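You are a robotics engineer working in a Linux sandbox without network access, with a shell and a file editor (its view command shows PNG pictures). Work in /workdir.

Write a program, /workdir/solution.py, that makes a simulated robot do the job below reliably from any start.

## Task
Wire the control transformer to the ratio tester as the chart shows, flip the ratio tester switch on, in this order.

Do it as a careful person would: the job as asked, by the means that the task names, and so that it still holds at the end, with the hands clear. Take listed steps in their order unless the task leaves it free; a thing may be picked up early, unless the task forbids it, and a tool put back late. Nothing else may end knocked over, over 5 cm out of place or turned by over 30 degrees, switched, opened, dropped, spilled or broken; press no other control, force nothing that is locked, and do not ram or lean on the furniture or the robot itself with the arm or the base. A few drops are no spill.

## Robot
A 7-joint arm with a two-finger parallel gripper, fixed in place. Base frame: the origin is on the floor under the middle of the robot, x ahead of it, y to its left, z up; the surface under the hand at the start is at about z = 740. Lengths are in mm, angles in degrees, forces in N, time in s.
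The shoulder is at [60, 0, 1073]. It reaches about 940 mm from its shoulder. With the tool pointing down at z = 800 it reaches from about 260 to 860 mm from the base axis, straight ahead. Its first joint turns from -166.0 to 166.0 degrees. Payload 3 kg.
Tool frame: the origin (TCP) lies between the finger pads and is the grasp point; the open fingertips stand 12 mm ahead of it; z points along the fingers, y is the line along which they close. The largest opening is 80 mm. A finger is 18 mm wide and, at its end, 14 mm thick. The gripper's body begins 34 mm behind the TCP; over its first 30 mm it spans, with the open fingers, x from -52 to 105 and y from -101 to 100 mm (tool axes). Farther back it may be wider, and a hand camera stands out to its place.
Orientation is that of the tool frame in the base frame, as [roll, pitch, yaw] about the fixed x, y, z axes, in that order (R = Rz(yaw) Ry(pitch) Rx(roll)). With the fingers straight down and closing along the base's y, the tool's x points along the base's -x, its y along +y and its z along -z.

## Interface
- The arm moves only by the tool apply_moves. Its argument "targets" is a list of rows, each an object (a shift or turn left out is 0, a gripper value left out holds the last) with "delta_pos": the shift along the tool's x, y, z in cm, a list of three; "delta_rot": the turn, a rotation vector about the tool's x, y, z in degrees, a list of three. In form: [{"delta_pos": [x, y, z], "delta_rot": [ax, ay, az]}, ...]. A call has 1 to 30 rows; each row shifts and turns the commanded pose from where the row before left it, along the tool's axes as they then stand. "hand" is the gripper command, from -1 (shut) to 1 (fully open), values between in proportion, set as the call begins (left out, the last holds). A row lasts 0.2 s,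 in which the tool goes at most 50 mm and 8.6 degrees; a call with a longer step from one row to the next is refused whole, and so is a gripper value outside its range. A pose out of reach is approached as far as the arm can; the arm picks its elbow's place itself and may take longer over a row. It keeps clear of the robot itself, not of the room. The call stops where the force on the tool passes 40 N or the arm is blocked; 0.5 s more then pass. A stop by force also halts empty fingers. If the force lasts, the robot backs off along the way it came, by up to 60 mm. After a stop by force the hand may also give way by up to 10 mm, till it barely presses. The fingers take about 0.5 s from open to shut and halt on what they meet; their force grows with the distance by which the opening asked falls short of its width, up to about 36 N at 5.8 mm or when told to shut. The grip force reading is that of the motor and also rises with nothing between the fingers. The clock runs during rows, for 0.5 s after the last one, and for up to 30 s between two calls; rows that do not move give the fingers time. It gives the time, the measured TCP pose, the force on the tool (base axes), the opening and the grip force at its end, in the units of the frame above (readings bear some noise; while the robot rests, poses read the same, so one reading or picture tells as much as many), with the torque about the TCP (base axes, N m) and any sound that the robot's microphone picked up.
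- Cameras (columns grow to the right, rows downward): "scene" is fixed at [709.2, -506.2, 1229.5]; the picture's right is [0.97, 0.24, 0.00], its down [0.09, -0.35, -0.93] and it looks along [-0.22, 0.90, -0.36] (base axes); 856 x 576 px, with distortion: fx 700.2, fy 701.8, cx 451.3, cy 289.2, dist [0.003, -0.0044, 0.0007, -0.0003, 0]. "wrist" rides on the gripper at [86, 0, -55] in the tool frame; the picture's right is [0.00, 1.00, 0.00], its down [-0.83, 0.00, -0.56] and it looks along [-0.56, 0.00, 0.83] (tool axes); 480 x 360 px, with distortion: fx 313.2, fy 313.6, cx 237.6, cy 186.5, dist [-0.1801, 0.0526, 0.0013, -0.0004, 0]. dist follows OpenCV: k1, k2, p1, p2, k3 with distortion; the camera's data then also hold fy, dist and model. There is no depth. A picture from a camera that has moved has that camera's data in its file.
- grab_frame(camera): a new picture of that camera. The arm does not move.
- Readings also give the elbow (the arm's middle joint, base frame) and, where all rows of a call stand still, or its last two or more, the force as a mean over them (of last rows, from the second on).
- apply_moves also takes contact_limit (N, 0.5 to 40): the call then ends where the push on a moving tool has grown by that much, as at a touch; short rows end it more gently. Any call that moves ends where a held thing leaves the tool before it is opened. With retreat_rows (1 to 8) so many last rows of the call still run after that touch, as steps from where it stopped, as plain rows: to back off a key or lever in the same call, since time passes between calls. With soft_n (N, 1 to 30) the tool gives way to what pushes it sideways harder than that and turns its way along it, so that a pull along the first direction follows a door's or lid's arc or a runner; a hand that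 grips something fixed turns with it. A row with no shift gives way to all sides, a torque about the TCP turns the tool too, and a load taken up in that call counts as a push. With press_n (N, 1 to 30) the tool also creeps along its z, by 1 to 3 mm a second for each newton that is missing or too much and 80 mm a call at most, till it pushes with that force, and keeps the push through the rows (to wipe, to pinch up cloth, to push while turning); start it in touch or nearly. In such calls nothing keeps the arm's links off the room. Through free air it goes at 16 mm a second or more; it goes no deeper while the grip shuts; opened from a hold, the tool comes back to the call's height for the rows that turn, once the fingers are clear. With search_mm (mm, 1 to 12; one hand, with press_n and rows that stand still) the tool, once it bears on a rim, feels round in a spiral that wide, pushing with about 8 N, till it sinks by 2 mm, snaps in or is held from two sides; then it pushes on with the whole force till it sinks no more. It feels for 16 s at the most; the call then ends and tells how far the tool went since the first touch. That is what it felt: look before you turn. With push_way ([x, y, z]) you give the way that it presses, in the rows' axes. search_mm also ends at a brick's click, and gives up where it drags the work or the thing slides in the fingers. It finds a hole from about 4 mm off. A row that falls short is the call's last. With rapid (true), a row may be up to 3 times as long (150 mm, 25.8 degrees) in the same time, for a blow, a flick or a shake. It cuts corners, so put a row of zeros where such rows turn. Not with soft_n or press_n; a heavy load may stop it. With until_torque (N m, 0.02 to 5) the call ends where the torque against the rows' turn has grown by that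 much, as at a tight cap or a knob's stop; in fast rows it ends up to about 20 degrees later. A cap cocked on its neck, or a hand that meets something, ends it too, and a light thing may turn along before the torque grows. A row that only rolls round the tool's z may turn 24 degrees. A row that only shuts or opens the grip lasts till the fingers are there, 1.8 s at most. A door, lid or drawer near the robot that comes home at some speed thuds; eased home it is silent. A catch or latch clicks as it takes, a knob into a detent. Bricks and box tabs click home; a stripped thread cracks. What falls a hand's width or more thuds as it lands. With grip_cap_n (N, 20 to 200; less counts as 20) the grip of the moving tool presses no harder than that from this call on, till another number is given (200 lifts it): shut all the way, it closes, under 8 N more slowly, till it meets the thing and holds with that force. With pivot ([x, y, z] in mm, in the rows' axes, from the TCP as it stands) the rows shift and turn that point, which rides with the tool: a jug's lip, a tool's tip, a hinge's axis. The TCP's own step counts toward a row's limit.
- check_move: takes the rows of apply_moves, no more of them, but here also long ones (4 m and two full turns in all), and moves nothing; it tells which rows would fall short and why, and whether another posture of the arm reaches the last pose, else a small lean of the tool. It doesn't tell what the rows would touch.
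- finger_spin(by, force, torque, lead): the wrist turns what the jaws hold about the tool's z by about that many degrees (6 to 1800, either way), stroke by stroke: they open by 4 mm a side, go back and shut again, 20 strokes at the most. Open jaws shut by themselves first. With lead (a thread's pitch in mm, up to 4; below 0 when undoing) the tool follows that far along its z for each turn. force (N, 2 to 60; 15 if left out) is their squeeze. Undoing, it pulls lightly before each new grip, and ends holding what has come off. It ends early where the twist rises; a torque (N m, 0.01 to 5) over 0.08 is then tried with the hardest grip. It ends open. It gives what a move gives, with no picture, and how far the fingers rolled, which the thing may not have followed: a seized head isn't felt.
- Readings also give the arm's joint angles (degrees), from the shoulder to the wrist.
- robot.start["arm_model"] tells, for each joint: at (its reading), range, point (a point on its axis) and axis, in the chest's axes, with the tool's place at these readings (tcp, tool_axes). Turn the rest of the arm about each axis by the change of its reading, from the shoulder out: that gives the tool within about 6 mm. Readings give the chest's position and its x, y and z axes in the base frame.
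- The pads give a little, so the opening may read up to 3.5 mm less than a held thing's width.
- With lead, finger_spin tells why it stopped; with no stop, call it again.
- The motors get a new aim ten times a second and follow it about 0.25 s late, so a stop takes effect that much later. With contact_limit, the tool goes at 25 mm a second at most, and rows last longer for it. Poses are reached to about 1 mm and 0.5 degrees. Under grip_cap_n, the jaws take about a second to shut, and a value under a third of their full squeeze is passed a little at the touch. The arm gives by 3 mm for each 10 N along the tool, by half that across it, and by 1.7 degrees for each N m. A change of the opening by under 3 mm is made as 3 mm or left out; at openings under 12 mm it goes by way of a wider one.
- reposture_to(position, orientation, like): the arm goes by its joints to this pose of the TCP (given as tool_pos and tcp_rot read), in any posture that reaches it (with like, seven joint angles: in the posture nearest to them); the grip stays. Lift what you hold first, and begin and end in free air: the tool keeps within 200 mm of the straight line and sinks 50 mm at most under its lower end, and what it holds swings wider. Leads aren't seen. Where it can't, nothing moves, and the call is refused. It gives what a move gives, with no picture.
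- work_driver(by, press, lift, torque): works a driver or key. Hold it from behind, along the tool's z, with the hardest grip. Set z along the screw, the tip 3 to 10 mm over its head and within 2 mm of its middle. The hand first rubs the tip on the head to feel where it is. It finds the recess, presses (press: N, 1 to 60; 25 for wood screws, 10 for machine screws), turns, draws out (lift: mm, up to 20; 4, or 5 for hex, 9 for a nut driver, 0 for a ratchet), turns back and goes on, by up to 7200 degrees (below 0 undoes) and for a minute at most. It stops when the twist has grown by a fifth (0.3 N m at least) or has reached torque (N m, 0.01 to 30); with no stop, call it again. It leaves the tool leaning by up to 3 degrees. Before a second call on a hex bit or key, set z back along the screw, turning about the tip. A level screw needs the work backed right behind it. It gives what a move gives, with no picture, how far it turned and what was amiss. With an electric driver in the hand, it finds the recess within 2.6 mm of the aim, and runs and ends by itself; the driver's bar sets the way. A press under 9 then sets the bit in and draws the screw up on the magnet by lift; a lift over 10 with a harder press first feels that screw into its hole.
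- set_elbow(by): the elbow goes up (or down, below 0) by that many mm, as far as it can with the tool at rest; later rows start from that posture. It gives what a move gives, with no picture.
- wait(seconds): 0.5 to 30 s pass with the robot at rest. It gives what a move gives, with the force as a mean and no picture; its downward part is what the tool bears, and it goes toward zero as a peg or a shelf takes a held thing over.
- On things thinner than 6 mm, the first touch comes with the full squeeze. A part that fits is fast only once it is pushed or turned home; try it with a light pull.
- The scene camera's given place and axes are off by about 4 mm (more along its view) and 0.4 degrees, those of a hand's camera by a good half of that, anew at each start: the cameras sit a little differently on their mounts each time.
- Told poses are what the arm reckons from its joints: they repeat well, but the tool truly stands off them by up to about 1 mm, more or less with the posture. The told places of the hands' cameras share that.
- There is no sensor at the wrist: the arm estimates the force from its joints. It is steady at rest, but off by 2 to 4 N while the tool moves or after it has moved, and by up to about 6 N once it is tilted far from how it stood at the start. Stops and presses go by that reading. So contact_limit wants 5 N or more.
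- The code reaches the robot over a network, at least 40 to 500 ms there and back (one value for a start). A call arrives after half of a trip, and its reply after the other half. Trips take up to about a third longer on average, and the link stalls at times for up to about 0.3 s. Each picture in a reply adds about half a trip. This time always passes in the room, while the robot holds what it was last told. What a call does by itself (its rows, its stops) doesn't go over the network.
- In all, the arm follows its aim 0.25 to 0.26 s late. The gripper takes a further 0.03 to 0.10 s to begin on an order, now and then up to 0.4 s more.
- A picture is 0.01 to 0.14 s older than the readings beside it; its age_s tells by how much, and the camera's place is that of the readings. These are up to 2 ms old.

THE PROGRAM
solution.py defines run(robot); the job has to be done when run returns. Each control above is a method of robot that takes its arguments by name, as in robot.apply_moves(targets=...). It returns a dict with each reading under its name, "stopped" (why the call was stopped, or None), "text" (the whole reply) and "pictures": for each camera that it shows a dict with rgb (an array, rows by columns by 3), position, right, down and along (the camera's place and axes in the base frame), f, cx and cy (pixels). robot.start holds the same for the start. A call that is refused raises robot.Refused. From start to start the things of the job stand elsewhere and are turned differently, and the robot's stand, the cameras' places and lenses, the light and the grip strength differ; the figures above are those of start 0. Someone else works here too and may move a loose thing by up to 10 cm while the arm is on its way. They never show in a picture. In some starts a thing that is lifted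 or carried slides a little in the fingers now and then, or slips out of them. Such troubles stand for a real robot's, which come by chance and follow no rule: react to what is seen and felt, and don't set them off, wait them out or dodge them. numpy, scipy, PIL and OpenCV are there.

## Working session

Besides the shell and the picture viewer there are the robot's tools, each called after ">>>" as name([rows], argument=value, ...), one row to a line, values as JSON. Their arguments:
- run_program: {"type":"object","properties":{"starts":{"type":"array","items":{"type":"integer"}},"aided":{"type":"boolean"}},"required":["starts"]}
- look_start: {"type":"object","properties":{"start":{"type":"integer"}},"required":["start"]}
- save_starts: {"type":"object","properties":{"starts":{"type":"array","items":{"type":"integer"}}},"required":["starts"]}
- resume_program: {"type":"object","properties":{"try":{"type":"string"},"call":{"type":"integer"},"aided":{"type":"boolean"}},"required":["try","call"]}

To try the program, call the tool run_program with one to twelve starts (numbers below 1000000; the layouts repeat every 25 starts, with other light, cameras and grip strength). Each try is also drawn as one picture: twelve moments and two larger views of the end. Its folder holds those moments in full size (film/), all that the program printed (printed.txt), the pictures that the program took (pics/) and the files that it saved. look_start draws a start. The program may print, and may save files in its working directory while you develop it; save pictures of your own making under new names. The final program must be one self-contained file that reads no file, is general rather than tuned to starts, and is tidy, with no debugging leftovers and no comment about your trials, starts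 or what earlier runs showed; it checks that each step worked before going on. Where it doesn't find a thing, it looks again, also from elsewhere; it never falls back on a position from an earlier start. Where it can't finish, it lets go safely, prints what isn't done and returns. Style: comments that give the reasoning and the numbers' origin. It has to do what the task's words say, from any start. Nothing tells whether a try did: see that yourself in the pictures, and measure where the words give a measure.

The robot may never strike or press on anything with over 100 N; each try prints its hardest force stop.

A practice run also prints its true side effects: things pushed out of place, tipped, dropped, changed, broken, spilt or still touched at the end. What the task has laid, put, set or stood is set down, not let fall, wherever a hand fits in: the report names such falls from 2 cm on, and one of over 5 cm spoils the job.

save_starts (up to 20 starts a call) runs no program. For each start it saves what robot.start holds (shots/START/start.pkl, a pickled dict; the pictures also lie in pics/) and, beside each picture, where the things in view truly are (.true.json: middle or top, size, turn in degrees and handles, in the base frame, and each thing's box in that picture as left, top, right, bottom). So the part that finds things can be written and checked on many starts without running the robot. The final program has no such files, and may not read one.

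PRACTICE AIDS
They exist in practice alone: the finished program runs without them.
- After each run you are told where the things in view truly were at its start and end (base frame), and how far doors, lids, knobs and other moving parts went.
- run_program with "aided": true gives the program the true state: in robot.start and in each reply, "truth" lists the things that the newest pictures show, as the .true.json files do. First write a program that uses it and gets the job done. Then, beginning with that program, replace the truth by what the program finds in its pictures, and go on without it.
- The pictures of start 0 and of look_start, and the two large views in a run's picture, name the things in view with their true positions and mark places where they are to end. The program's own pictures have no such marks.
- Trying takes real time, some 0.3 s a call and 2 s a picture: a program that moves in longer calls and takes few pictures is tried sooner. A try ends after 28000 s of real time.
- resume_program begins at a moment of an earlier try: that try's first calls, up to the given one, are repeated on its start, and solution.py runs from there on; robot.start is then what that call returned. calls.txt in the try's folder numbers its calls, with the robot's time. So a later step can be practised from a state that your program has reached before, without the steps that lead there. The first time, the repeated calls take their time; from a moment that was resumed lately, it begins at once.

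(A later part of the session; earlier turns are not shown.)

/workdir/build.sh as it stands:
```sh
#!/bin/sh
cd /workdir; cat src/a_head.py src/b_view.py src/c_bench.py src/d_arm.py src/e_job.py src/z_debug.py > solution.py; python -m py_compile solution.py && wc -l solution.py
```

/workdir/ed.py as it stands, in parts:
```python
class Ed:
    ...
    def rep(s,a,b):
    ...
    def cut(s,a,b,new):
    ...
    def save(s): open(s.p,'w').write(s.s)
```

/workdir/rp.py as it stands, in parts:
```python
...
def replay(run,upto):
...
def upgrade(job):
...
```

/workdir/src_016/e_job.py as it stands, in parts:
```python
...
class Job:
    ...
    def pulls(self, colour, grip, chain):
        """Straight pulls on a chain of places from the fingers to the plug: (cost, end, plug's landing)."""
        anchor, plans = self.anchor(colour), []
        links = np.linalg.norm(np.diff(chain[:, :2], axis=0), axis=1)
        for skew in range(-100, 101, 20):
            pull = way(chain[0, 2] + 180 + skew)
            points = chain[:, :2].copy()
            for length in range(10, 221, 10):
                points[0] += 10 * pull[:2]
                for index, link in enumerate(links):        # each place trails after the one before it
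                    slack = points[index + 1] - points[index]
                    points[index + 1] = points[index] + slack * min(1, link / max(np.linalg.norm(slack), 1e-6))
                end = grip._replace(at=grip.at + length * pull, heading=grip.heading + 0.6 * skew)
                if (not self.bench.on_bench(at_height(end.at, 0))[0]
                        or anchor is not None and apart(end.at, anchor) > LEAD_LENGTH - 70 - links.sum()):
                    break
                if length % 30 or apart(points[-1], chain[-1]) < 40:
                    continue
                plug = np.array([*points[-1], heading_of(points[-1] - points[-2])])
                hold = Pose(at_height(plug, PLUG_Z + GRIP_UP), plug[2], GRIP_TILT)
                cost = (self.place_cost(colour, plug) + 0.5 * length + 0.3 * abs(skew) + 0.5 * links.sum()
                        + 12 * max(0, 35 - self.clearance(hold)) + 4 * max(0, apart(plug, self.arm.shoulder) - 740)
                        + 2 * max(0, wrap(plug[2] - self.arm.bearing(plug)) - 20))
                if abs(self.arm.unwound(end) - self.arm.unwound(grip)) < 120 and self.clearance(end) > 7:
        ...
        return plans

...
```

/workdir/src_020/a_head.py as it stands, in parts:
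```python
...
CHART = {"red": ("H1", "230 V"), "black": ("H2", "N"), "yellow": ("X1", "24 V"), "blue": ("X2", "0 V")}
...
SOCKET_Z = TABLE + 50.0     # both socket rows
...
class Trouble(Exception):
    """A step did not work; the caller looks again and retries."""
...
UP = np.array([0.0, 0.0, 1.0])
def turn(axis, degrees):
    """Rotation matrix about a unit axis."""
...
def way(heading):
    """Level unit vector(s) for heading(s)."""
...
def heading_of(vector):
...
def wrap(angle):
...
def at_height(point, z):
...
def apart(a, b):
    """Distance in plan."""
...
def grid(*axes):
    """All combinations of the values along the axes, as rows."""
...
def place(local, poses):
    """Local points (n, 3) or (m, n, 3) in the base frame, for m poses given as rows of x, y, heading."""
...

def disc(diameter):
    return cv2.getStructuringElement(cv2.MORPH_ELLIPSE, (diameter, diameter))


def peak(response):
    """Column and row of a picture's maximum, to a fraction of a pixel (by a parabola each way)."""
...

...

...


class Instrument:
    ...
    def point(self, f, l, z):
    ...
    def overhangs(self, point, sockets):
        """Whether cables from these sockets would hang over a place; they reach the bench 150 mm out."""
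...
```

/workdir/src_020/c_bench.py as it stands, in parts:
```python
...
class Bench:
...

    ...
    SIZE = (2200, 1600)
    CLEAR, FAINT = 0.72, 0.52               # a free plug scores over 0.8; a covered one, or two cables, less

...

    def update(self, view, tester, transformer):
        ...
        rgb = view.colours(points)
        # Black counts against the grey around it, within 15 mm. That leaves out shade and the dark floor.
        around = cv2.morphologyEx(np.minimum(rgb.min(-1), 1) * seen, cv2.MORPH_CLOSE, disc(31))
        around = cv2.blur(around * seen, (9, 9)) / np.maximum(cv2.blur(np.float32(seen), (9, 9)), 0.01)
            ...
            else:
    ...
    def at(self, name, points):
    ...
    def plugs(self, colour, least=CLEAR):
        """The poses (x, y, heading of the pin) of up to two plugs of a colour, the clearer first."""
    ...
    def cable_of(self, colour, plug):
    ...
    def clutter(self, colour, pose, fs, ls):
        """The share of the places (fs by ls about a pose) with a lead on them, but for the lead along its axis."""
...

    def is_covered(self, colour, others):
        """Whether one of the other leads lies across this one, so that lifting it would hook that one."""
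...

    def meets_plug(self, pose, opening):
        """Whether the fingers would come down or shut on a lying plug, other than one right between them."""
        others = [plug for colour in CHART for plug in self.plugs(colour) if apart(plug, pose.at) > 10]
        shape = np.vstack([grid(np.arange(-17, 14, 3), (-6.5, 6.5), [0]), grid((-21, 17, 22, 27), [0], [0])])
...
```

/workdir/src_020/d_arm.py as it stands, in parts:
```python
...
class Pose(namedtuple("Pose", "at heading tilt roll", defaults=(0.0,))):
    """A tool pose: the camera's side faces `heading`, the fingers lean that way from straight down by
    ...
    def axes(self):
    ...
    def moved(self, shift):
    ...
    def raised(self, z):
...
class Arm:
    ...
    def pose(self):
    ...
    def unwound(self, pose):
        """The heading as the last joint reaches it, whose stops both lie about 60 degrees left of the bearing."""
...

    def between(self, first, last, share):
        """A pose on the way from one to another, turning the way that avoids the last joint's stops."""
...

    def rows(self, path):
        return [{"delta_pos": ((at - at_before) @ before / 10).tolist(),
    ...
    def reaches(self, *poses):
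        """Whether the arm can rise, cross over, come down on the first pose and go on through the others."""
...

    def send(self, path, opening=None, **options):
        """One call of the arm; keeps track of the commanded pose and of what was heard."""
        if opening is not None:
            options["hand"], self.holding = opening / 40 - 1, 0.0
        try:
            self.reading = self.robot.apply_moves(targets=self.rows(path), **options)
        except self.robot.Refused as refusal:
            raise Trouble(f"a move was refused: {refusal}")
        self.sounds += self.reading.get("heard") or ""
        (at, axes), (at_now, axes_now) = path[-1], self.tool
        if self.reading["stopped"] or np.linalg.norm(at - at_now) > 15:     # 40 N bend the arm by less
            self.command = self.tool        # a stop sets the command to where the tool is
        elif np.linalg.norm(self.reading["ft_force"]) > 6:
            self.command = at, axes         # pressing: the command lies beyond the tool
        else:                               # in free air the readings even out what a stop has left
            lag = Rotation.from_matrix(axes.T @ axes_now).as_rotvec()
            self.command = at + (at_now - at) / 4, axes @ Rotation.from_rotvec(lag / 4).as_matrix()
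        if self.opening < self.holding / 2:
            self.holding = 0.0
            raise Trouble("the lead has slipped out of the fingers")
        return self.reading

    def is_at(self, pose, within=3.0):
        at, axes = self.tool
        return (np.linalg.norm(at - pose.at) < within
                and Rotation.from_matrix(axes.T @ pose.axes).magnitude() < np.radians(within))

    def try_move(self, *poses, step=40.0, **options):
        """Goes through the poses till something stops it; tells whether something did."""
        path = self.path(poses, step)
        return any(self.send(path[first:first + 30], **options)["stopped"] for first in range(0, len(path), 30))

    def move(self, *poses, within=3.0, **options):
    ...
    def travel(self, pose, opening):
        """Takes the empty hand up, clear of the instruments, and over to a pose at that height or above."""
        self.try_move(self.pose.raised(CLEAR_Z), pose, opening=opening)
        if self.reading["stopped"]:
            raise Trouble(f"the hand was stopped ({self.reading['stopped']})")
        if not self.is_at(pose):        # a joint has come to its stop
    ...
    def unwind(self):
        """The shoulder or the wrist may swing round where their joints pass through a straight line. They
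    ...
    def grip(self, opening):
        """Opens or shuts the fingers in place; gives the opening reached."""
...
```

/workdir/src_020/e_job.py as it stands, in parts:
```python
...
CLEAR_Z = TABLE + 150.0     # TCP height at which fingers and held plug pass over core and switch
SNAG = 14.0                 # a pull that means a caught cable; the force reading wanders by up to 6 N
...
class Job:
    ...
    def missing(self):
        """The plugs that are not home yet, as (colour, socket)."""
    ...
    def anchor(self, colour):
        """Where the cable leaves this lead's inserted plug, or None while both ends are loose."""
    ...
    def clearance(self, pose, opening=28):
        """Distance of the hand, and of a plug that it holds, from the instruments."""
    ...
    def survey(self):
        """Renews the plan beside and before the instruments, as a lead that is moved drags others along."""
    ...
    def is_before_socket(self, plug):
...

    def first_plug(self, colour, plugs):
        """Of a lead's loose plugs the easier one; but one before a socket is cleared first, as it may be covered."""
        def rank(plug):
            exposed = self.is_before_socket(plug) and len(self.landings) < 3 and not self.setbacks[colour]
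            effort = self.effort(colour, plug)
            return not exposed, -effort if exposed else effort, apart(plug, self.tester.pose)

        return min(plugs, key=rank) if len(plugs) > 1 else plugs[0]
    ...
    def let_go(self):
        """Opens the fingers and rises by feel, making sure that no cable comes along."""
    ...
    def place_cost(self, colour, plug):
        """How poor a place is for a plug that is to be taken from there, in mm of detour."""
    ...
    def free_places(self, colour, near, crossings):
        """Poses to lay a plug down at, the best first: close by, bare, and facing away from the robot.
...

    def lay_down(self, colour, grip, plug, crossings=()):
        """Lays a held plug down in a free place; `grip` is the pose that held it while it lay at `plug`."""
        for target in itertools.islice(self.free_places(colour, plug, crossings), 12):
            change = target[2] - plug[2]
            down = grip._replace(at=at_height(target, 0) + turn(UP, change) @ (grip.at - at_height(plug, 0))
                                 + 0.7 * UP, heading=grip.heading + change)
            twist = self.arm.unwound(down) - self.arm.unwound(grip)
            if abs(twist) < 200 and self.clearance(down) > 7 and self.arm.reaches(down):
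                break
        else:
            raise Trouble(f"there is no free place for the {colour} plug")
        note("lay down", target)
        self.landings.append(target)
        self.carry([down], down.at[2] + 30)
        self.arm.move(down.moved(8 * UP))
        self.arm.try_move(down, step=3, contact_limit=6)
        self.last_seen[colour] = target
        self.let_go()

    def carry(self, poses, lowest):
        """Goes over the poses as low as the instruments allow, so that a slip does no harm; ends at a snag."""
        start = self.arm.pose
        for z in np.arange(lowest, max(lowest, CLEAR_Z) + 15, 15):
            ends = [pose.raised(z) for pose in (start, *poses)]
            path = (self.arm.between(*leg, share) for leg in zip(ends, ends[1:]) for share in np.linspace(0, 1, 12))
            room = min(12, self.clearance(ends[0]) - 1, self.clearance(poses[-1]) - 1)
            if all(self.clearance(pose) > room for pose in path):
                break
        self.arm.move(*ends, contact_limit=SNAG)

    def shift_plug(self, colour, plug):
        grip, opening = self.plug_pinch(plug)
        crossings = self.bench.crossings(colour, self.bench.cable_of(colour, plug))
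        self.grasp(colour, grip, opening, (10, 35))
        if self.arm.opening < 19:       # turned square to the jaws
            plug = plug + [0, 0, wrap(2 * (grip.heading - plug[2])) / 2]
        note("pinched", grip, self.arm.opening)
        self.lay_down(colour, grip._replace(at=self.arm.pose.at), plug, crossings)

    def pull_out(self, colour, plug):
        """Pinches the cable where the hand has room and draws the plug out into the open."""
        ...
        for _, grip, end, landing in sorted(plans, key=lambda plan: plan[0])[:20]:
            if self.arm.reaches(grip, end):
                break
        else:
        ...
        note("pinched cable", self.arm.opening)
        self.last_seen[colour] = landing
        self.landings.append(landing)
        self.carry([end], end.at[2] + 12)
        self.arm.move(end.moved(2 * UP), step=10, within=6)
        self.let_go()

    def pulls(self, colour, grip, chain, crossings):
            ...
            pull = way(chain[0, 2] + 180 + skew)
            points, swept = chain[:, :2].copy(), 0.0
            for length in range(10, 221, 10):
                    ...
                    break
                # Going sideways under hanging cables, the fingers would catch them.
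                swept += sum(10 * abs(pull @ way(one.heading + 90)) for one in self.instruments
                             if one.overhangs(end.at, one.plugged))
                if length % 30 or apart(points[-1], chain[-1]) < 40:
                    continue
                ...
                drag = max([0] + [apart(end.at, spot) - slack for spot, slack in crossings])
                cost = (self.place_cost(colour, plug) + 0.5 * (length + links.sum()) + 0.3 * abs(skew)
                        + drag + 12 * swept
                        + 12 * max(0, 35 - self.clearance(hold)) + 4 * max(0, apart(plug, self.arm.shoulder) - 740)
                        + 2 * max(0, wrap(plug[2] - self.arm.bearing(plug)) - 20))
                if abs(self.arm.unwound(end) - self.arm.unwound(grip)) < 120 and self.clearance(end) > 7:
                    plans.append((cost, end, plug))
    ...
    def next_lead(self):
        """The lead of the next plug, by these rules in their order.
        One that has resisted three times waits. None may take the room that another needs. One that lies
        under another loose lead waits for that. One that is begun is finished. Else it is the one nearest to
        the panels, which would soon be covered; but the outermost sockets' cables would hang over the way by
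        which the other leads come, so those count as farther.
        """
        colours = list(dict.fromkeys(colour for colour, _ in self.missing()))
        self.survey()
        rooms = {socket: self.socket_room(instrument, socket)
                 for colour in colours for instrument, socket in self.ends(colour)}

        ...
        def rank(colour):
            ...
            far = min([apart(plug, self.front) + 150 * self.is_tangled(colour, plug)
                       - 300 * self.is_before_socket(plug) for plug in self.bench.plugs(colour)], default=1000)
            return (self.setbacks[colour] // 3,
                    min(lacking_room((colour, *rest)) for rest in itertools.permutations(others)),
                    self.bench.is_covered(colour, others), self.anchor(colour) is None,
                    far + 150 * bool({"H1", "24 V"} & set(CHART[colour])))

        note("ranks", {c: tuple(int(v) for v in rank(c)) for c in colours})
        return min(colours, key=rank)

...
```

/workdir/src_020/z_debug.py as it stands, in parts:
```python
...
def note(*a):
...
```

View /workdir/v/p.png

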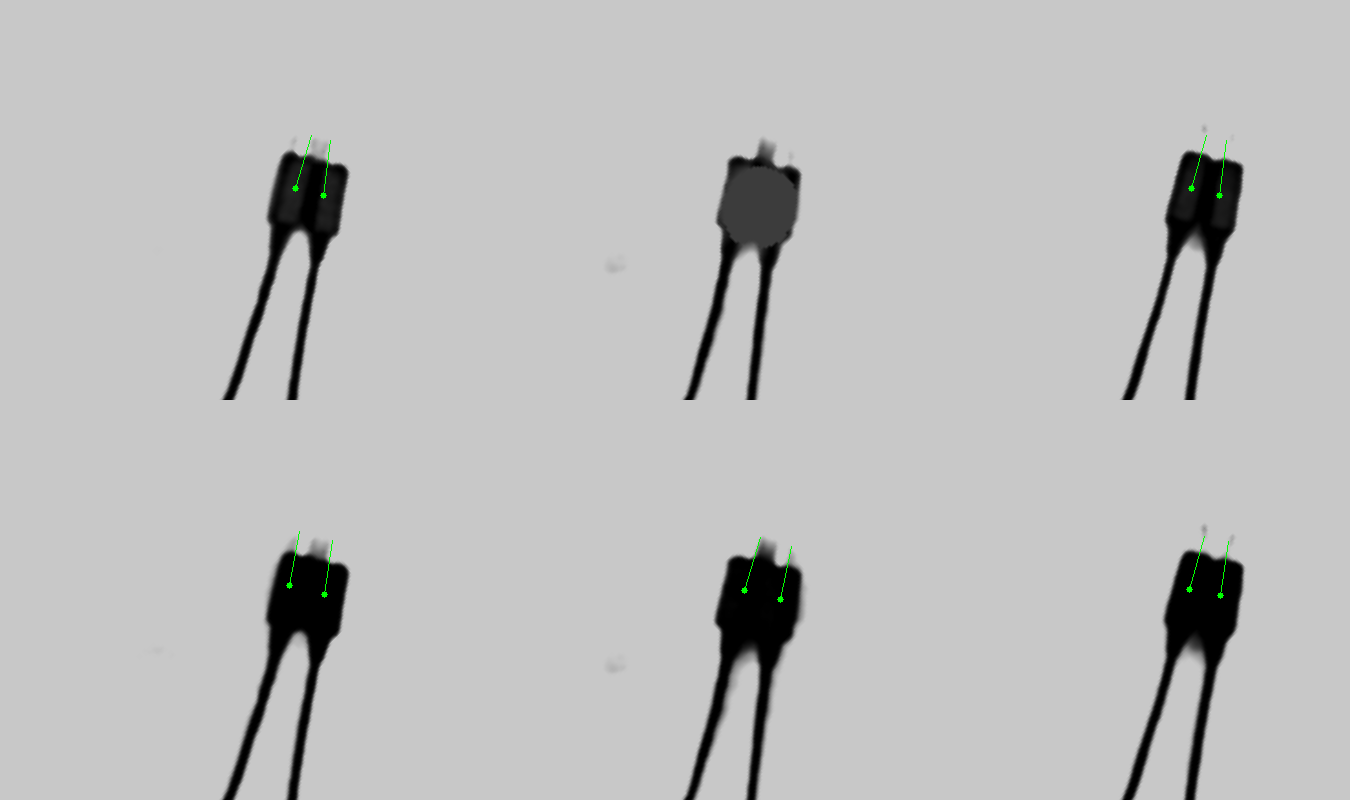

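```bash
cd /workdir && cat > e5.py <<'E'
from ed import Ed
e=Ed('c_bench.py')
e.rep("""        # Black counts against the grey around it, within 15 mm. That leaves out shade and the dark floor.
        around = cv2.morphologyEx(np.minimum(rgb.min(-1), 1) * seen, cv2.MORPH_CLOSE, disc(31))""",
"""        # Black counts against the grey around it, up to the size of two plugs side by side. That leaves
        # out shade and the dark floor.
        around = cv2.morphologyEx(np.minimum(rgb.min(-1), 1) * seen, cv2.MORPH_CLOSE, np.ones((43, 43), np.uint8))""")
e.rep("disc(9)","np.ones((7, 7), np.uint8)")
e.rep("    CLEAR, FAINT = 0.72, 0.52 ","    CLEAR, FAINT = 0.70, 0.52 ")
e.cut("    def is_covered(","    def meets_plug(",'''    def lies_under(self, colour, other):
        """Whether the other lead crosses over this one somewhere, so that lifting this one would hook it."""
        for plug in self.plugs(colour):
            cable = self.cable_of(colour, plug)
            across = place(grid((0, 1.5, 3, 4.5), (-2, 0, 2), [0]), cable).reshape(-1, 3, 3)
            if len(cable) and ((self.at(other, across).max(1) > 0.7) & (self.at(colour, across).max(1) < 0.4)).any():
                return True
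        return False

''')
e.rep("        others = [plug for colour in CHART for plug in self.plugs(colour) if apart(plug, pose.at) > 10]",
      "        others = [plug for colour in CHART for plug in self.plugs(colour, self.FAINT) if apart(plug, pose.at) > 10]")
e.save()
e=Ed('a_head.py')
e.cut("def disc(","def peak(","")
e.save()

e=Ed('d_arm.py')
e.cut("    def between(","    def rows(",'''    def swing(self, first, last):
        """The turn from one pose's heading to another's that avoids the last joint's stops. As their place
        is known only roughly, a small turn is never made the long way round."""
        angle = self.unwound(last) - self.unwound(first)
        return wrap(angle) if abs(angle) > 335 else angle

    def between(self, first, last, share):
        return Pose(first.at + share * (last.at - first.at), first.heading + share * self.swing(first, last),
                    first.tilt + share * (last.tilt - first.tilt), first.roll + share * (last.roll - first.roll))

    def path(self, poses, step, degrees=7.0):
        """Places and axes from here through the poses, at most `step` mm and so many degrees apart."""
        path = []
        for first, last in zip((self.pose, *poses), poses):
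            angles = [self.swing(first, last), last.tilt - first.tilt, last.roll - first.roll]
            count = int(max(np.linalg.norm(last.at - first.at) / step, np.linalg.norm(angles) / degrees)) + 1
            steps = [self.between(first, last, (index + 1) / count) for index in range(count)]
            path += [(pose.at, pose.axes) for pose in steps]
        return path

''')
e.cut("    def send(","    def is_at(",'''    def send(self, path, opening=None, **options):
        """One call of the arm; tells whether it got through. Keeps track of the commanded pose and of sounds."""
        if opening is not None:
            options["hand"], self.holding = opening / 40 - 1, 0.0
        try:
            self.reading = self.robot.apply_moves(targets=self.rows(path), **options)
        except self.robot.Refused as refusal:
            self.command = self.tool
            raise Trouble(f"a move was refused: {refusal}")
        self.sounds += self.reading.get("heard") or ""
        (at, axes), (at_now, axes_now) = path[-1], self.tool
        lag = Rotation.from_matrix(axes.T @ axes_now).as_rotvec()
        # 40 N bend the arm by less than 15 mm and 5 degrees, so more than that means a joint's stop.
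        through = not self.reading["stopped"] and np.linalg.norm(at - at_now) < 15 and np.linalg.norm(lag) < np.radians(5)
        if not through:                     # a stop sets the command to where the tool is
            self.command = self.tool
        elif np.linalg.norm(self.reading["ft_force"]) > 6:
            self.command = at, axes         # pressing: the command lies beyond the tool
        else:                               # in free air the readings even out what a stop has left
            self.command = at + (at_now - at) / 4, axes @ Rotation.from_rotvec(lag / 4).as_matrix()
        if self.opening < self.holding / 2:
            self.holding = 0.0
            raise Trouble("the lead has slipped out of the fingers")
        return through

''')
e.rep('''        return any(self.send(path[first:first + 30], **options)["stopped"] for first in range(0, len(path), 30))
''','''        while path and self.send(path[:30], **options):
            path = path[30:]
        return bool(self.reading["stopped"])
''')
e.rep('''        self.try_move(self.pose.raised(CLEAR_Z), pose, opening=opening)
        if self.reading["stopped"]:
            raise''','''        if self.try_move(self.pose.raised(CLEAR_Z), pose, opening=opening):
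            raise''')
e.save()

e=Ed('e_job.py')
e.rep('''        """Of a lead's loose plugs the easier one; but one before a socket is cleared first, as it may be covered."""
        def rank(plug):
            exposed = self.is_before_socket(plug) and len(self.landings) < 3 and not self.setbacks[colour]
            effort = self.effort(colour, plug)
            return not exposed, -effort if exposed else effort, apart(plug, self.tester.pose)
''','''        """Of a lead's loose plugs the easier one, unless the other is urgent and has not resisted yet."""
        def rank(plug):
            urgent = self.is_urgent(colour, plug) and len(self.landings) < 3 and not self.setbacks[colour]
            effort = self.effort(colour, plug)
            return not urgent, -effort if urgent else effort, apart(plug, self.tester.pose)
''')
e.rep('''    def first_plug(''','''    def is_urgent(self, colour, plug):
        """Hanging cables would cover a plug before a socket, or the way by which one has to be pulled out."""
        return self.is_before_socket(plug) or self.effort(colour, plug) == 2

    def first_plug(''')
e.cut("    def lay_down(","    def shift_plug(",'''    def lay_down(self, colour, grip, plug, crossings=()):
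        """Lays a held plug down in a free place; `grip` is the pose that held it while it lay at `plug`."""
        for target in itertools.islice(self.free_places(colour, plug, crossings), 12):
            change = target[2] - plug[2]
            down = grip._replace(at=at_height(target, 0) + turn(UP, change) @ (grip.at - at_height(plug, 0))
                                 + 0.7 * UP, heading=grip.heading + change)
            if self.clearance(down) > 7 and self.arm.reaches(down):
                note("lay down", target)
                return self.deposit(colour, down.moved(30 * UP), down, target)
        raise Trouble(f"there is no free place for the {colour} plug")

    def deposit(self, colour, over, down, landing):
        """Takes a lead by way of one pose down to another, by feel, and lets go; a snagged one is put back."""
        start = self.arm.pose
        self.last_seen[colour] = landing
        self.landings.append(landing)
        try:
            self.carry([over], over.at[2])
        except Trouble:
            self.arm.try_move(start.raised(self.arm.pose.at[2]), start.moved(2 * UP), contact_limit=SNAG)
            raise
        if not self.arm.try_move(down.moved(8 * UP), contact_limit=SNAG):
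            self.arm.try_move(down, step=3, contact_limit=6)
        self.let_go()

    def is_among_cables(self, pose):
        """Whether the fingertips are below the sockets' height where connected cables hang."""
        return pose.at[2] < SOCKET_Z + 25 and any(
            apart(pose.at, instrument.point(-90, 0, 0)) < 150 for instrument in self.instruments if instrument.plugged)

    def carry(self, poses, lowest):
        """Goes over the poses as low as instruments and cables allow, so that a slip does no harm; ends at a snag."""
        start = self.arm.pose
        for z in np.arange(lowest, max(lowest, CLEAR_Z) + 15, 15):
            ends = [pose.raised(z) for pose in (start, *poses)]
            path = (self.arm.between(*leg, share) for leg in zip(ends, ends[1:]) for share in np.linspace(0, 1, 12))
            room = min(12, self.clearance(ends[0]) - 1, self.clearance(poses[-1]) - 1)
            if all(self.clearance(pose) > room and not self.is_among_cables(pose) for pose in path):
                break
        self.arm.move(*ends, contact_limit=SNAG)

''')
e.rep("""            if self.arm.reaches(grip, end):
""","""            if not self.bench.meets_plug(end, 18) and self.arm.reaches(grip, end):
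""")
e.rep("""        self.last_seen[colour] = landing
        self.landings.append(landing)
        self.carry([end], end.at[2] + 12)
        self.arm.move(end.moved(2 * UP), step=10, within=6)
        self.let_go()
""","""        # Coming down aslant lays the cable out straight behind the fingers.
        self.deposit(colour, self.arm.between(grip, end, 0.6).moved(12 * UP), end.moved(2 * UP), landing)
""")
e.rep("""                # Going sideways under hanging cables, the fingers would catch them.
                swept += sum(10 * abs(pull @ way(one.heading + 90)) for one in self.instruments
                             if one.overhangs(end.at, one.plugged))
""","")
e.rep("points, swept = chain[:, :2].copy(), 0.0","points = chain[:, :2].copy()")
e.rep("""                cost = (self.place_cost(colour, plug) + 0.5 * (length + links.sum()) + 0.3 * abs(skew)
                        + drag + 12 * swept
""","""                # The fingers come down on the last 40% of the way, where they could catch another cable.
                crossed = self.bench.clutter(colour, [*end.at[:2], heading_of(pull)],
                                             np.arange(-0.4 * length, 12, 3), np.arange(-18, 19, 3))
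                cost = (self.place_cost(colour, plug) + 0.5 * (length + links.sum()) + 0.3 * abs(skew)
                        + drag + crossed * (6000 if self.is_among_cables(end) else 1000)
""")
e.rep("if abs(self.arm.unwound(end) - self.arm.unwound(grip)) < 120 and","if abs(self.arm.swing(grip, end)) < 120 and")
e.rep('''        under another loose lead waits for that. One that is begun is finished. Else it is the one nearest to
        the panels, which would soon be covered; but the outermost sockets' cables would hang over the way by
        which the other leads come, so those count as farther.''','''        under another loose lead waits for that, unless they are interwoven. One that is begun is finished.
        Else it is the one nearest to the panels, which would soon be covered; but the outermost sockets'
        cables would hang over the way by which the other leads come, so those count as farther.''')
e.rep("""                       - 300 * self.is_before_socket(plug) for plug in self.bench.plugs(colour)], default=1000)
""","""                       - 300 * self.is_urgent(colour, plug) for plug in self.bench.plugs(colour)], default=1000)
            covered = any(self.bench.lies_under(colour, other) and not self.bench.lies_under(other, colour)
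                          for other in others)
""")
e.rep("                    self.bench.is_covered(colour, others), self.anchor(colour) is None,\n                    far + 150",
      "                    covered, self.anchor(colour) is None, far + 150")
e.rep('''        note("ranks", {c: tuple(int(v) for v in rank(c)) for c in colours})
        return min(colours, key=rank)''','''        ranks = {colour: rank(colour) for colour in colours}
        note("ranks", {c: tuple(int(v) for v in r) for c, r in ranks.items()})
        return min(ranks, key=ranks.get)''')
e.rep("""        self.survey()
        rooms =""","""        self.survey()
        self.arm.unwind()
        rooms =""")
e.save()
E
python e5.py && ./build.sh && cat > t26.py <<'E'
from rp import *
import time,sys
for run,n in (('020_start98',22),('020_start58',22),('020_start98',223)):
    m0,j0,L=replay(run,n); m,j=upgrade(j0); j.bench.found={}
    j.survey=lambda:None; j.arm.unwind=lambda:None
    m.note=lambda *a:print('   ',*a)
    t=time.time(); print(run,n,j.missing())
    c=j.next_lead(); print('  next',c,round(time.time()-t,1))
    p=j.first_plug(c,j.bench.plugs(c)); print(p,j.effort(c,p))
    j.grasp=lambda *a:None; j.deposit=lambda *a:print('deposit',a); t=time.time()
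    if j.effort(c,p)==2: j.pull_out(c,p); print(time.time()-t)
E
python t26.py
```

```text
1636 solution.py
020_start98 22 [('red', 'H1'), ('red', '230 V'), ('black', 'H2'), ('black', 'N'), ('yellow', 'X1'), ('yellow', '24 V'), ('blue', 'X2'), ('blue', '0 V')]
    ranks {'red': (0, 0, 0, 1, 1150), 'black': (0, 0, 0, 1, 442), 'yellow': (0, 0, 0, 1, 611), 'blue': (0, 0, 0, 1, 304)}
  next blue 0.6
[304.2 677.5  18. ] 0
020_start58 22 [('red', 'H1'), ('red', '230 V'), ('black', 'H2'), ('black', 'N'), ('yellow', 'X1'), ('yellow', '24 V'), ('blue', 'X2'), ('blue', '0 V')]
    ranks {'red': (0, 0, 0, 1, 1150), 'black': (0, 2, 0, 1, 443), 'yellow': (0, 0, 0, 1, 525), 'blue': (0, 0, 0, 1, 52)}
  next blue 0.7
[408.5 734.2  76. ] 2
    pull Pose(at=array([348.7, 576. , 755. ]), heading=np.float64(586.0), tilt=-25, roll=0.0) Pose(at=array([254.3, 459.4, 755. ]), heading=np.float64(574.0), tilt=-25, roll=0.0) [352.1 597.9  62.5]
    pinched cable 80.0
deposit ('blue', Pose(at=array([292.1, 506.1, 767. ]), heading=np.float64(578.8), tilt=-25.0, roll=0.0), Pose(at=array([254.3, 459.4, 757. ]), heading=np.float64(574.0), tilt=-25, roll=0.0), array([352.1, 597.9,  62.5]))
0.3191092014312744
020_start98 223 [('black', 'H2'), ('black', 'N'), ('blue', '0 V')]
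    ranks {'black': (0, 0, 0, 1, 483), 'blue': (0, 0, 0, 0, 1000)}
  next blue 0.3Traceback (most recent call last):
  File "/workdir/t26.py", line 9, in <module>
    p=j.first_plug(c,j.bench.plugs(c)); print(p,j.effort(c,p))
  File "<string>", line 1045, in first_plug
IndexError: list index out of range
```

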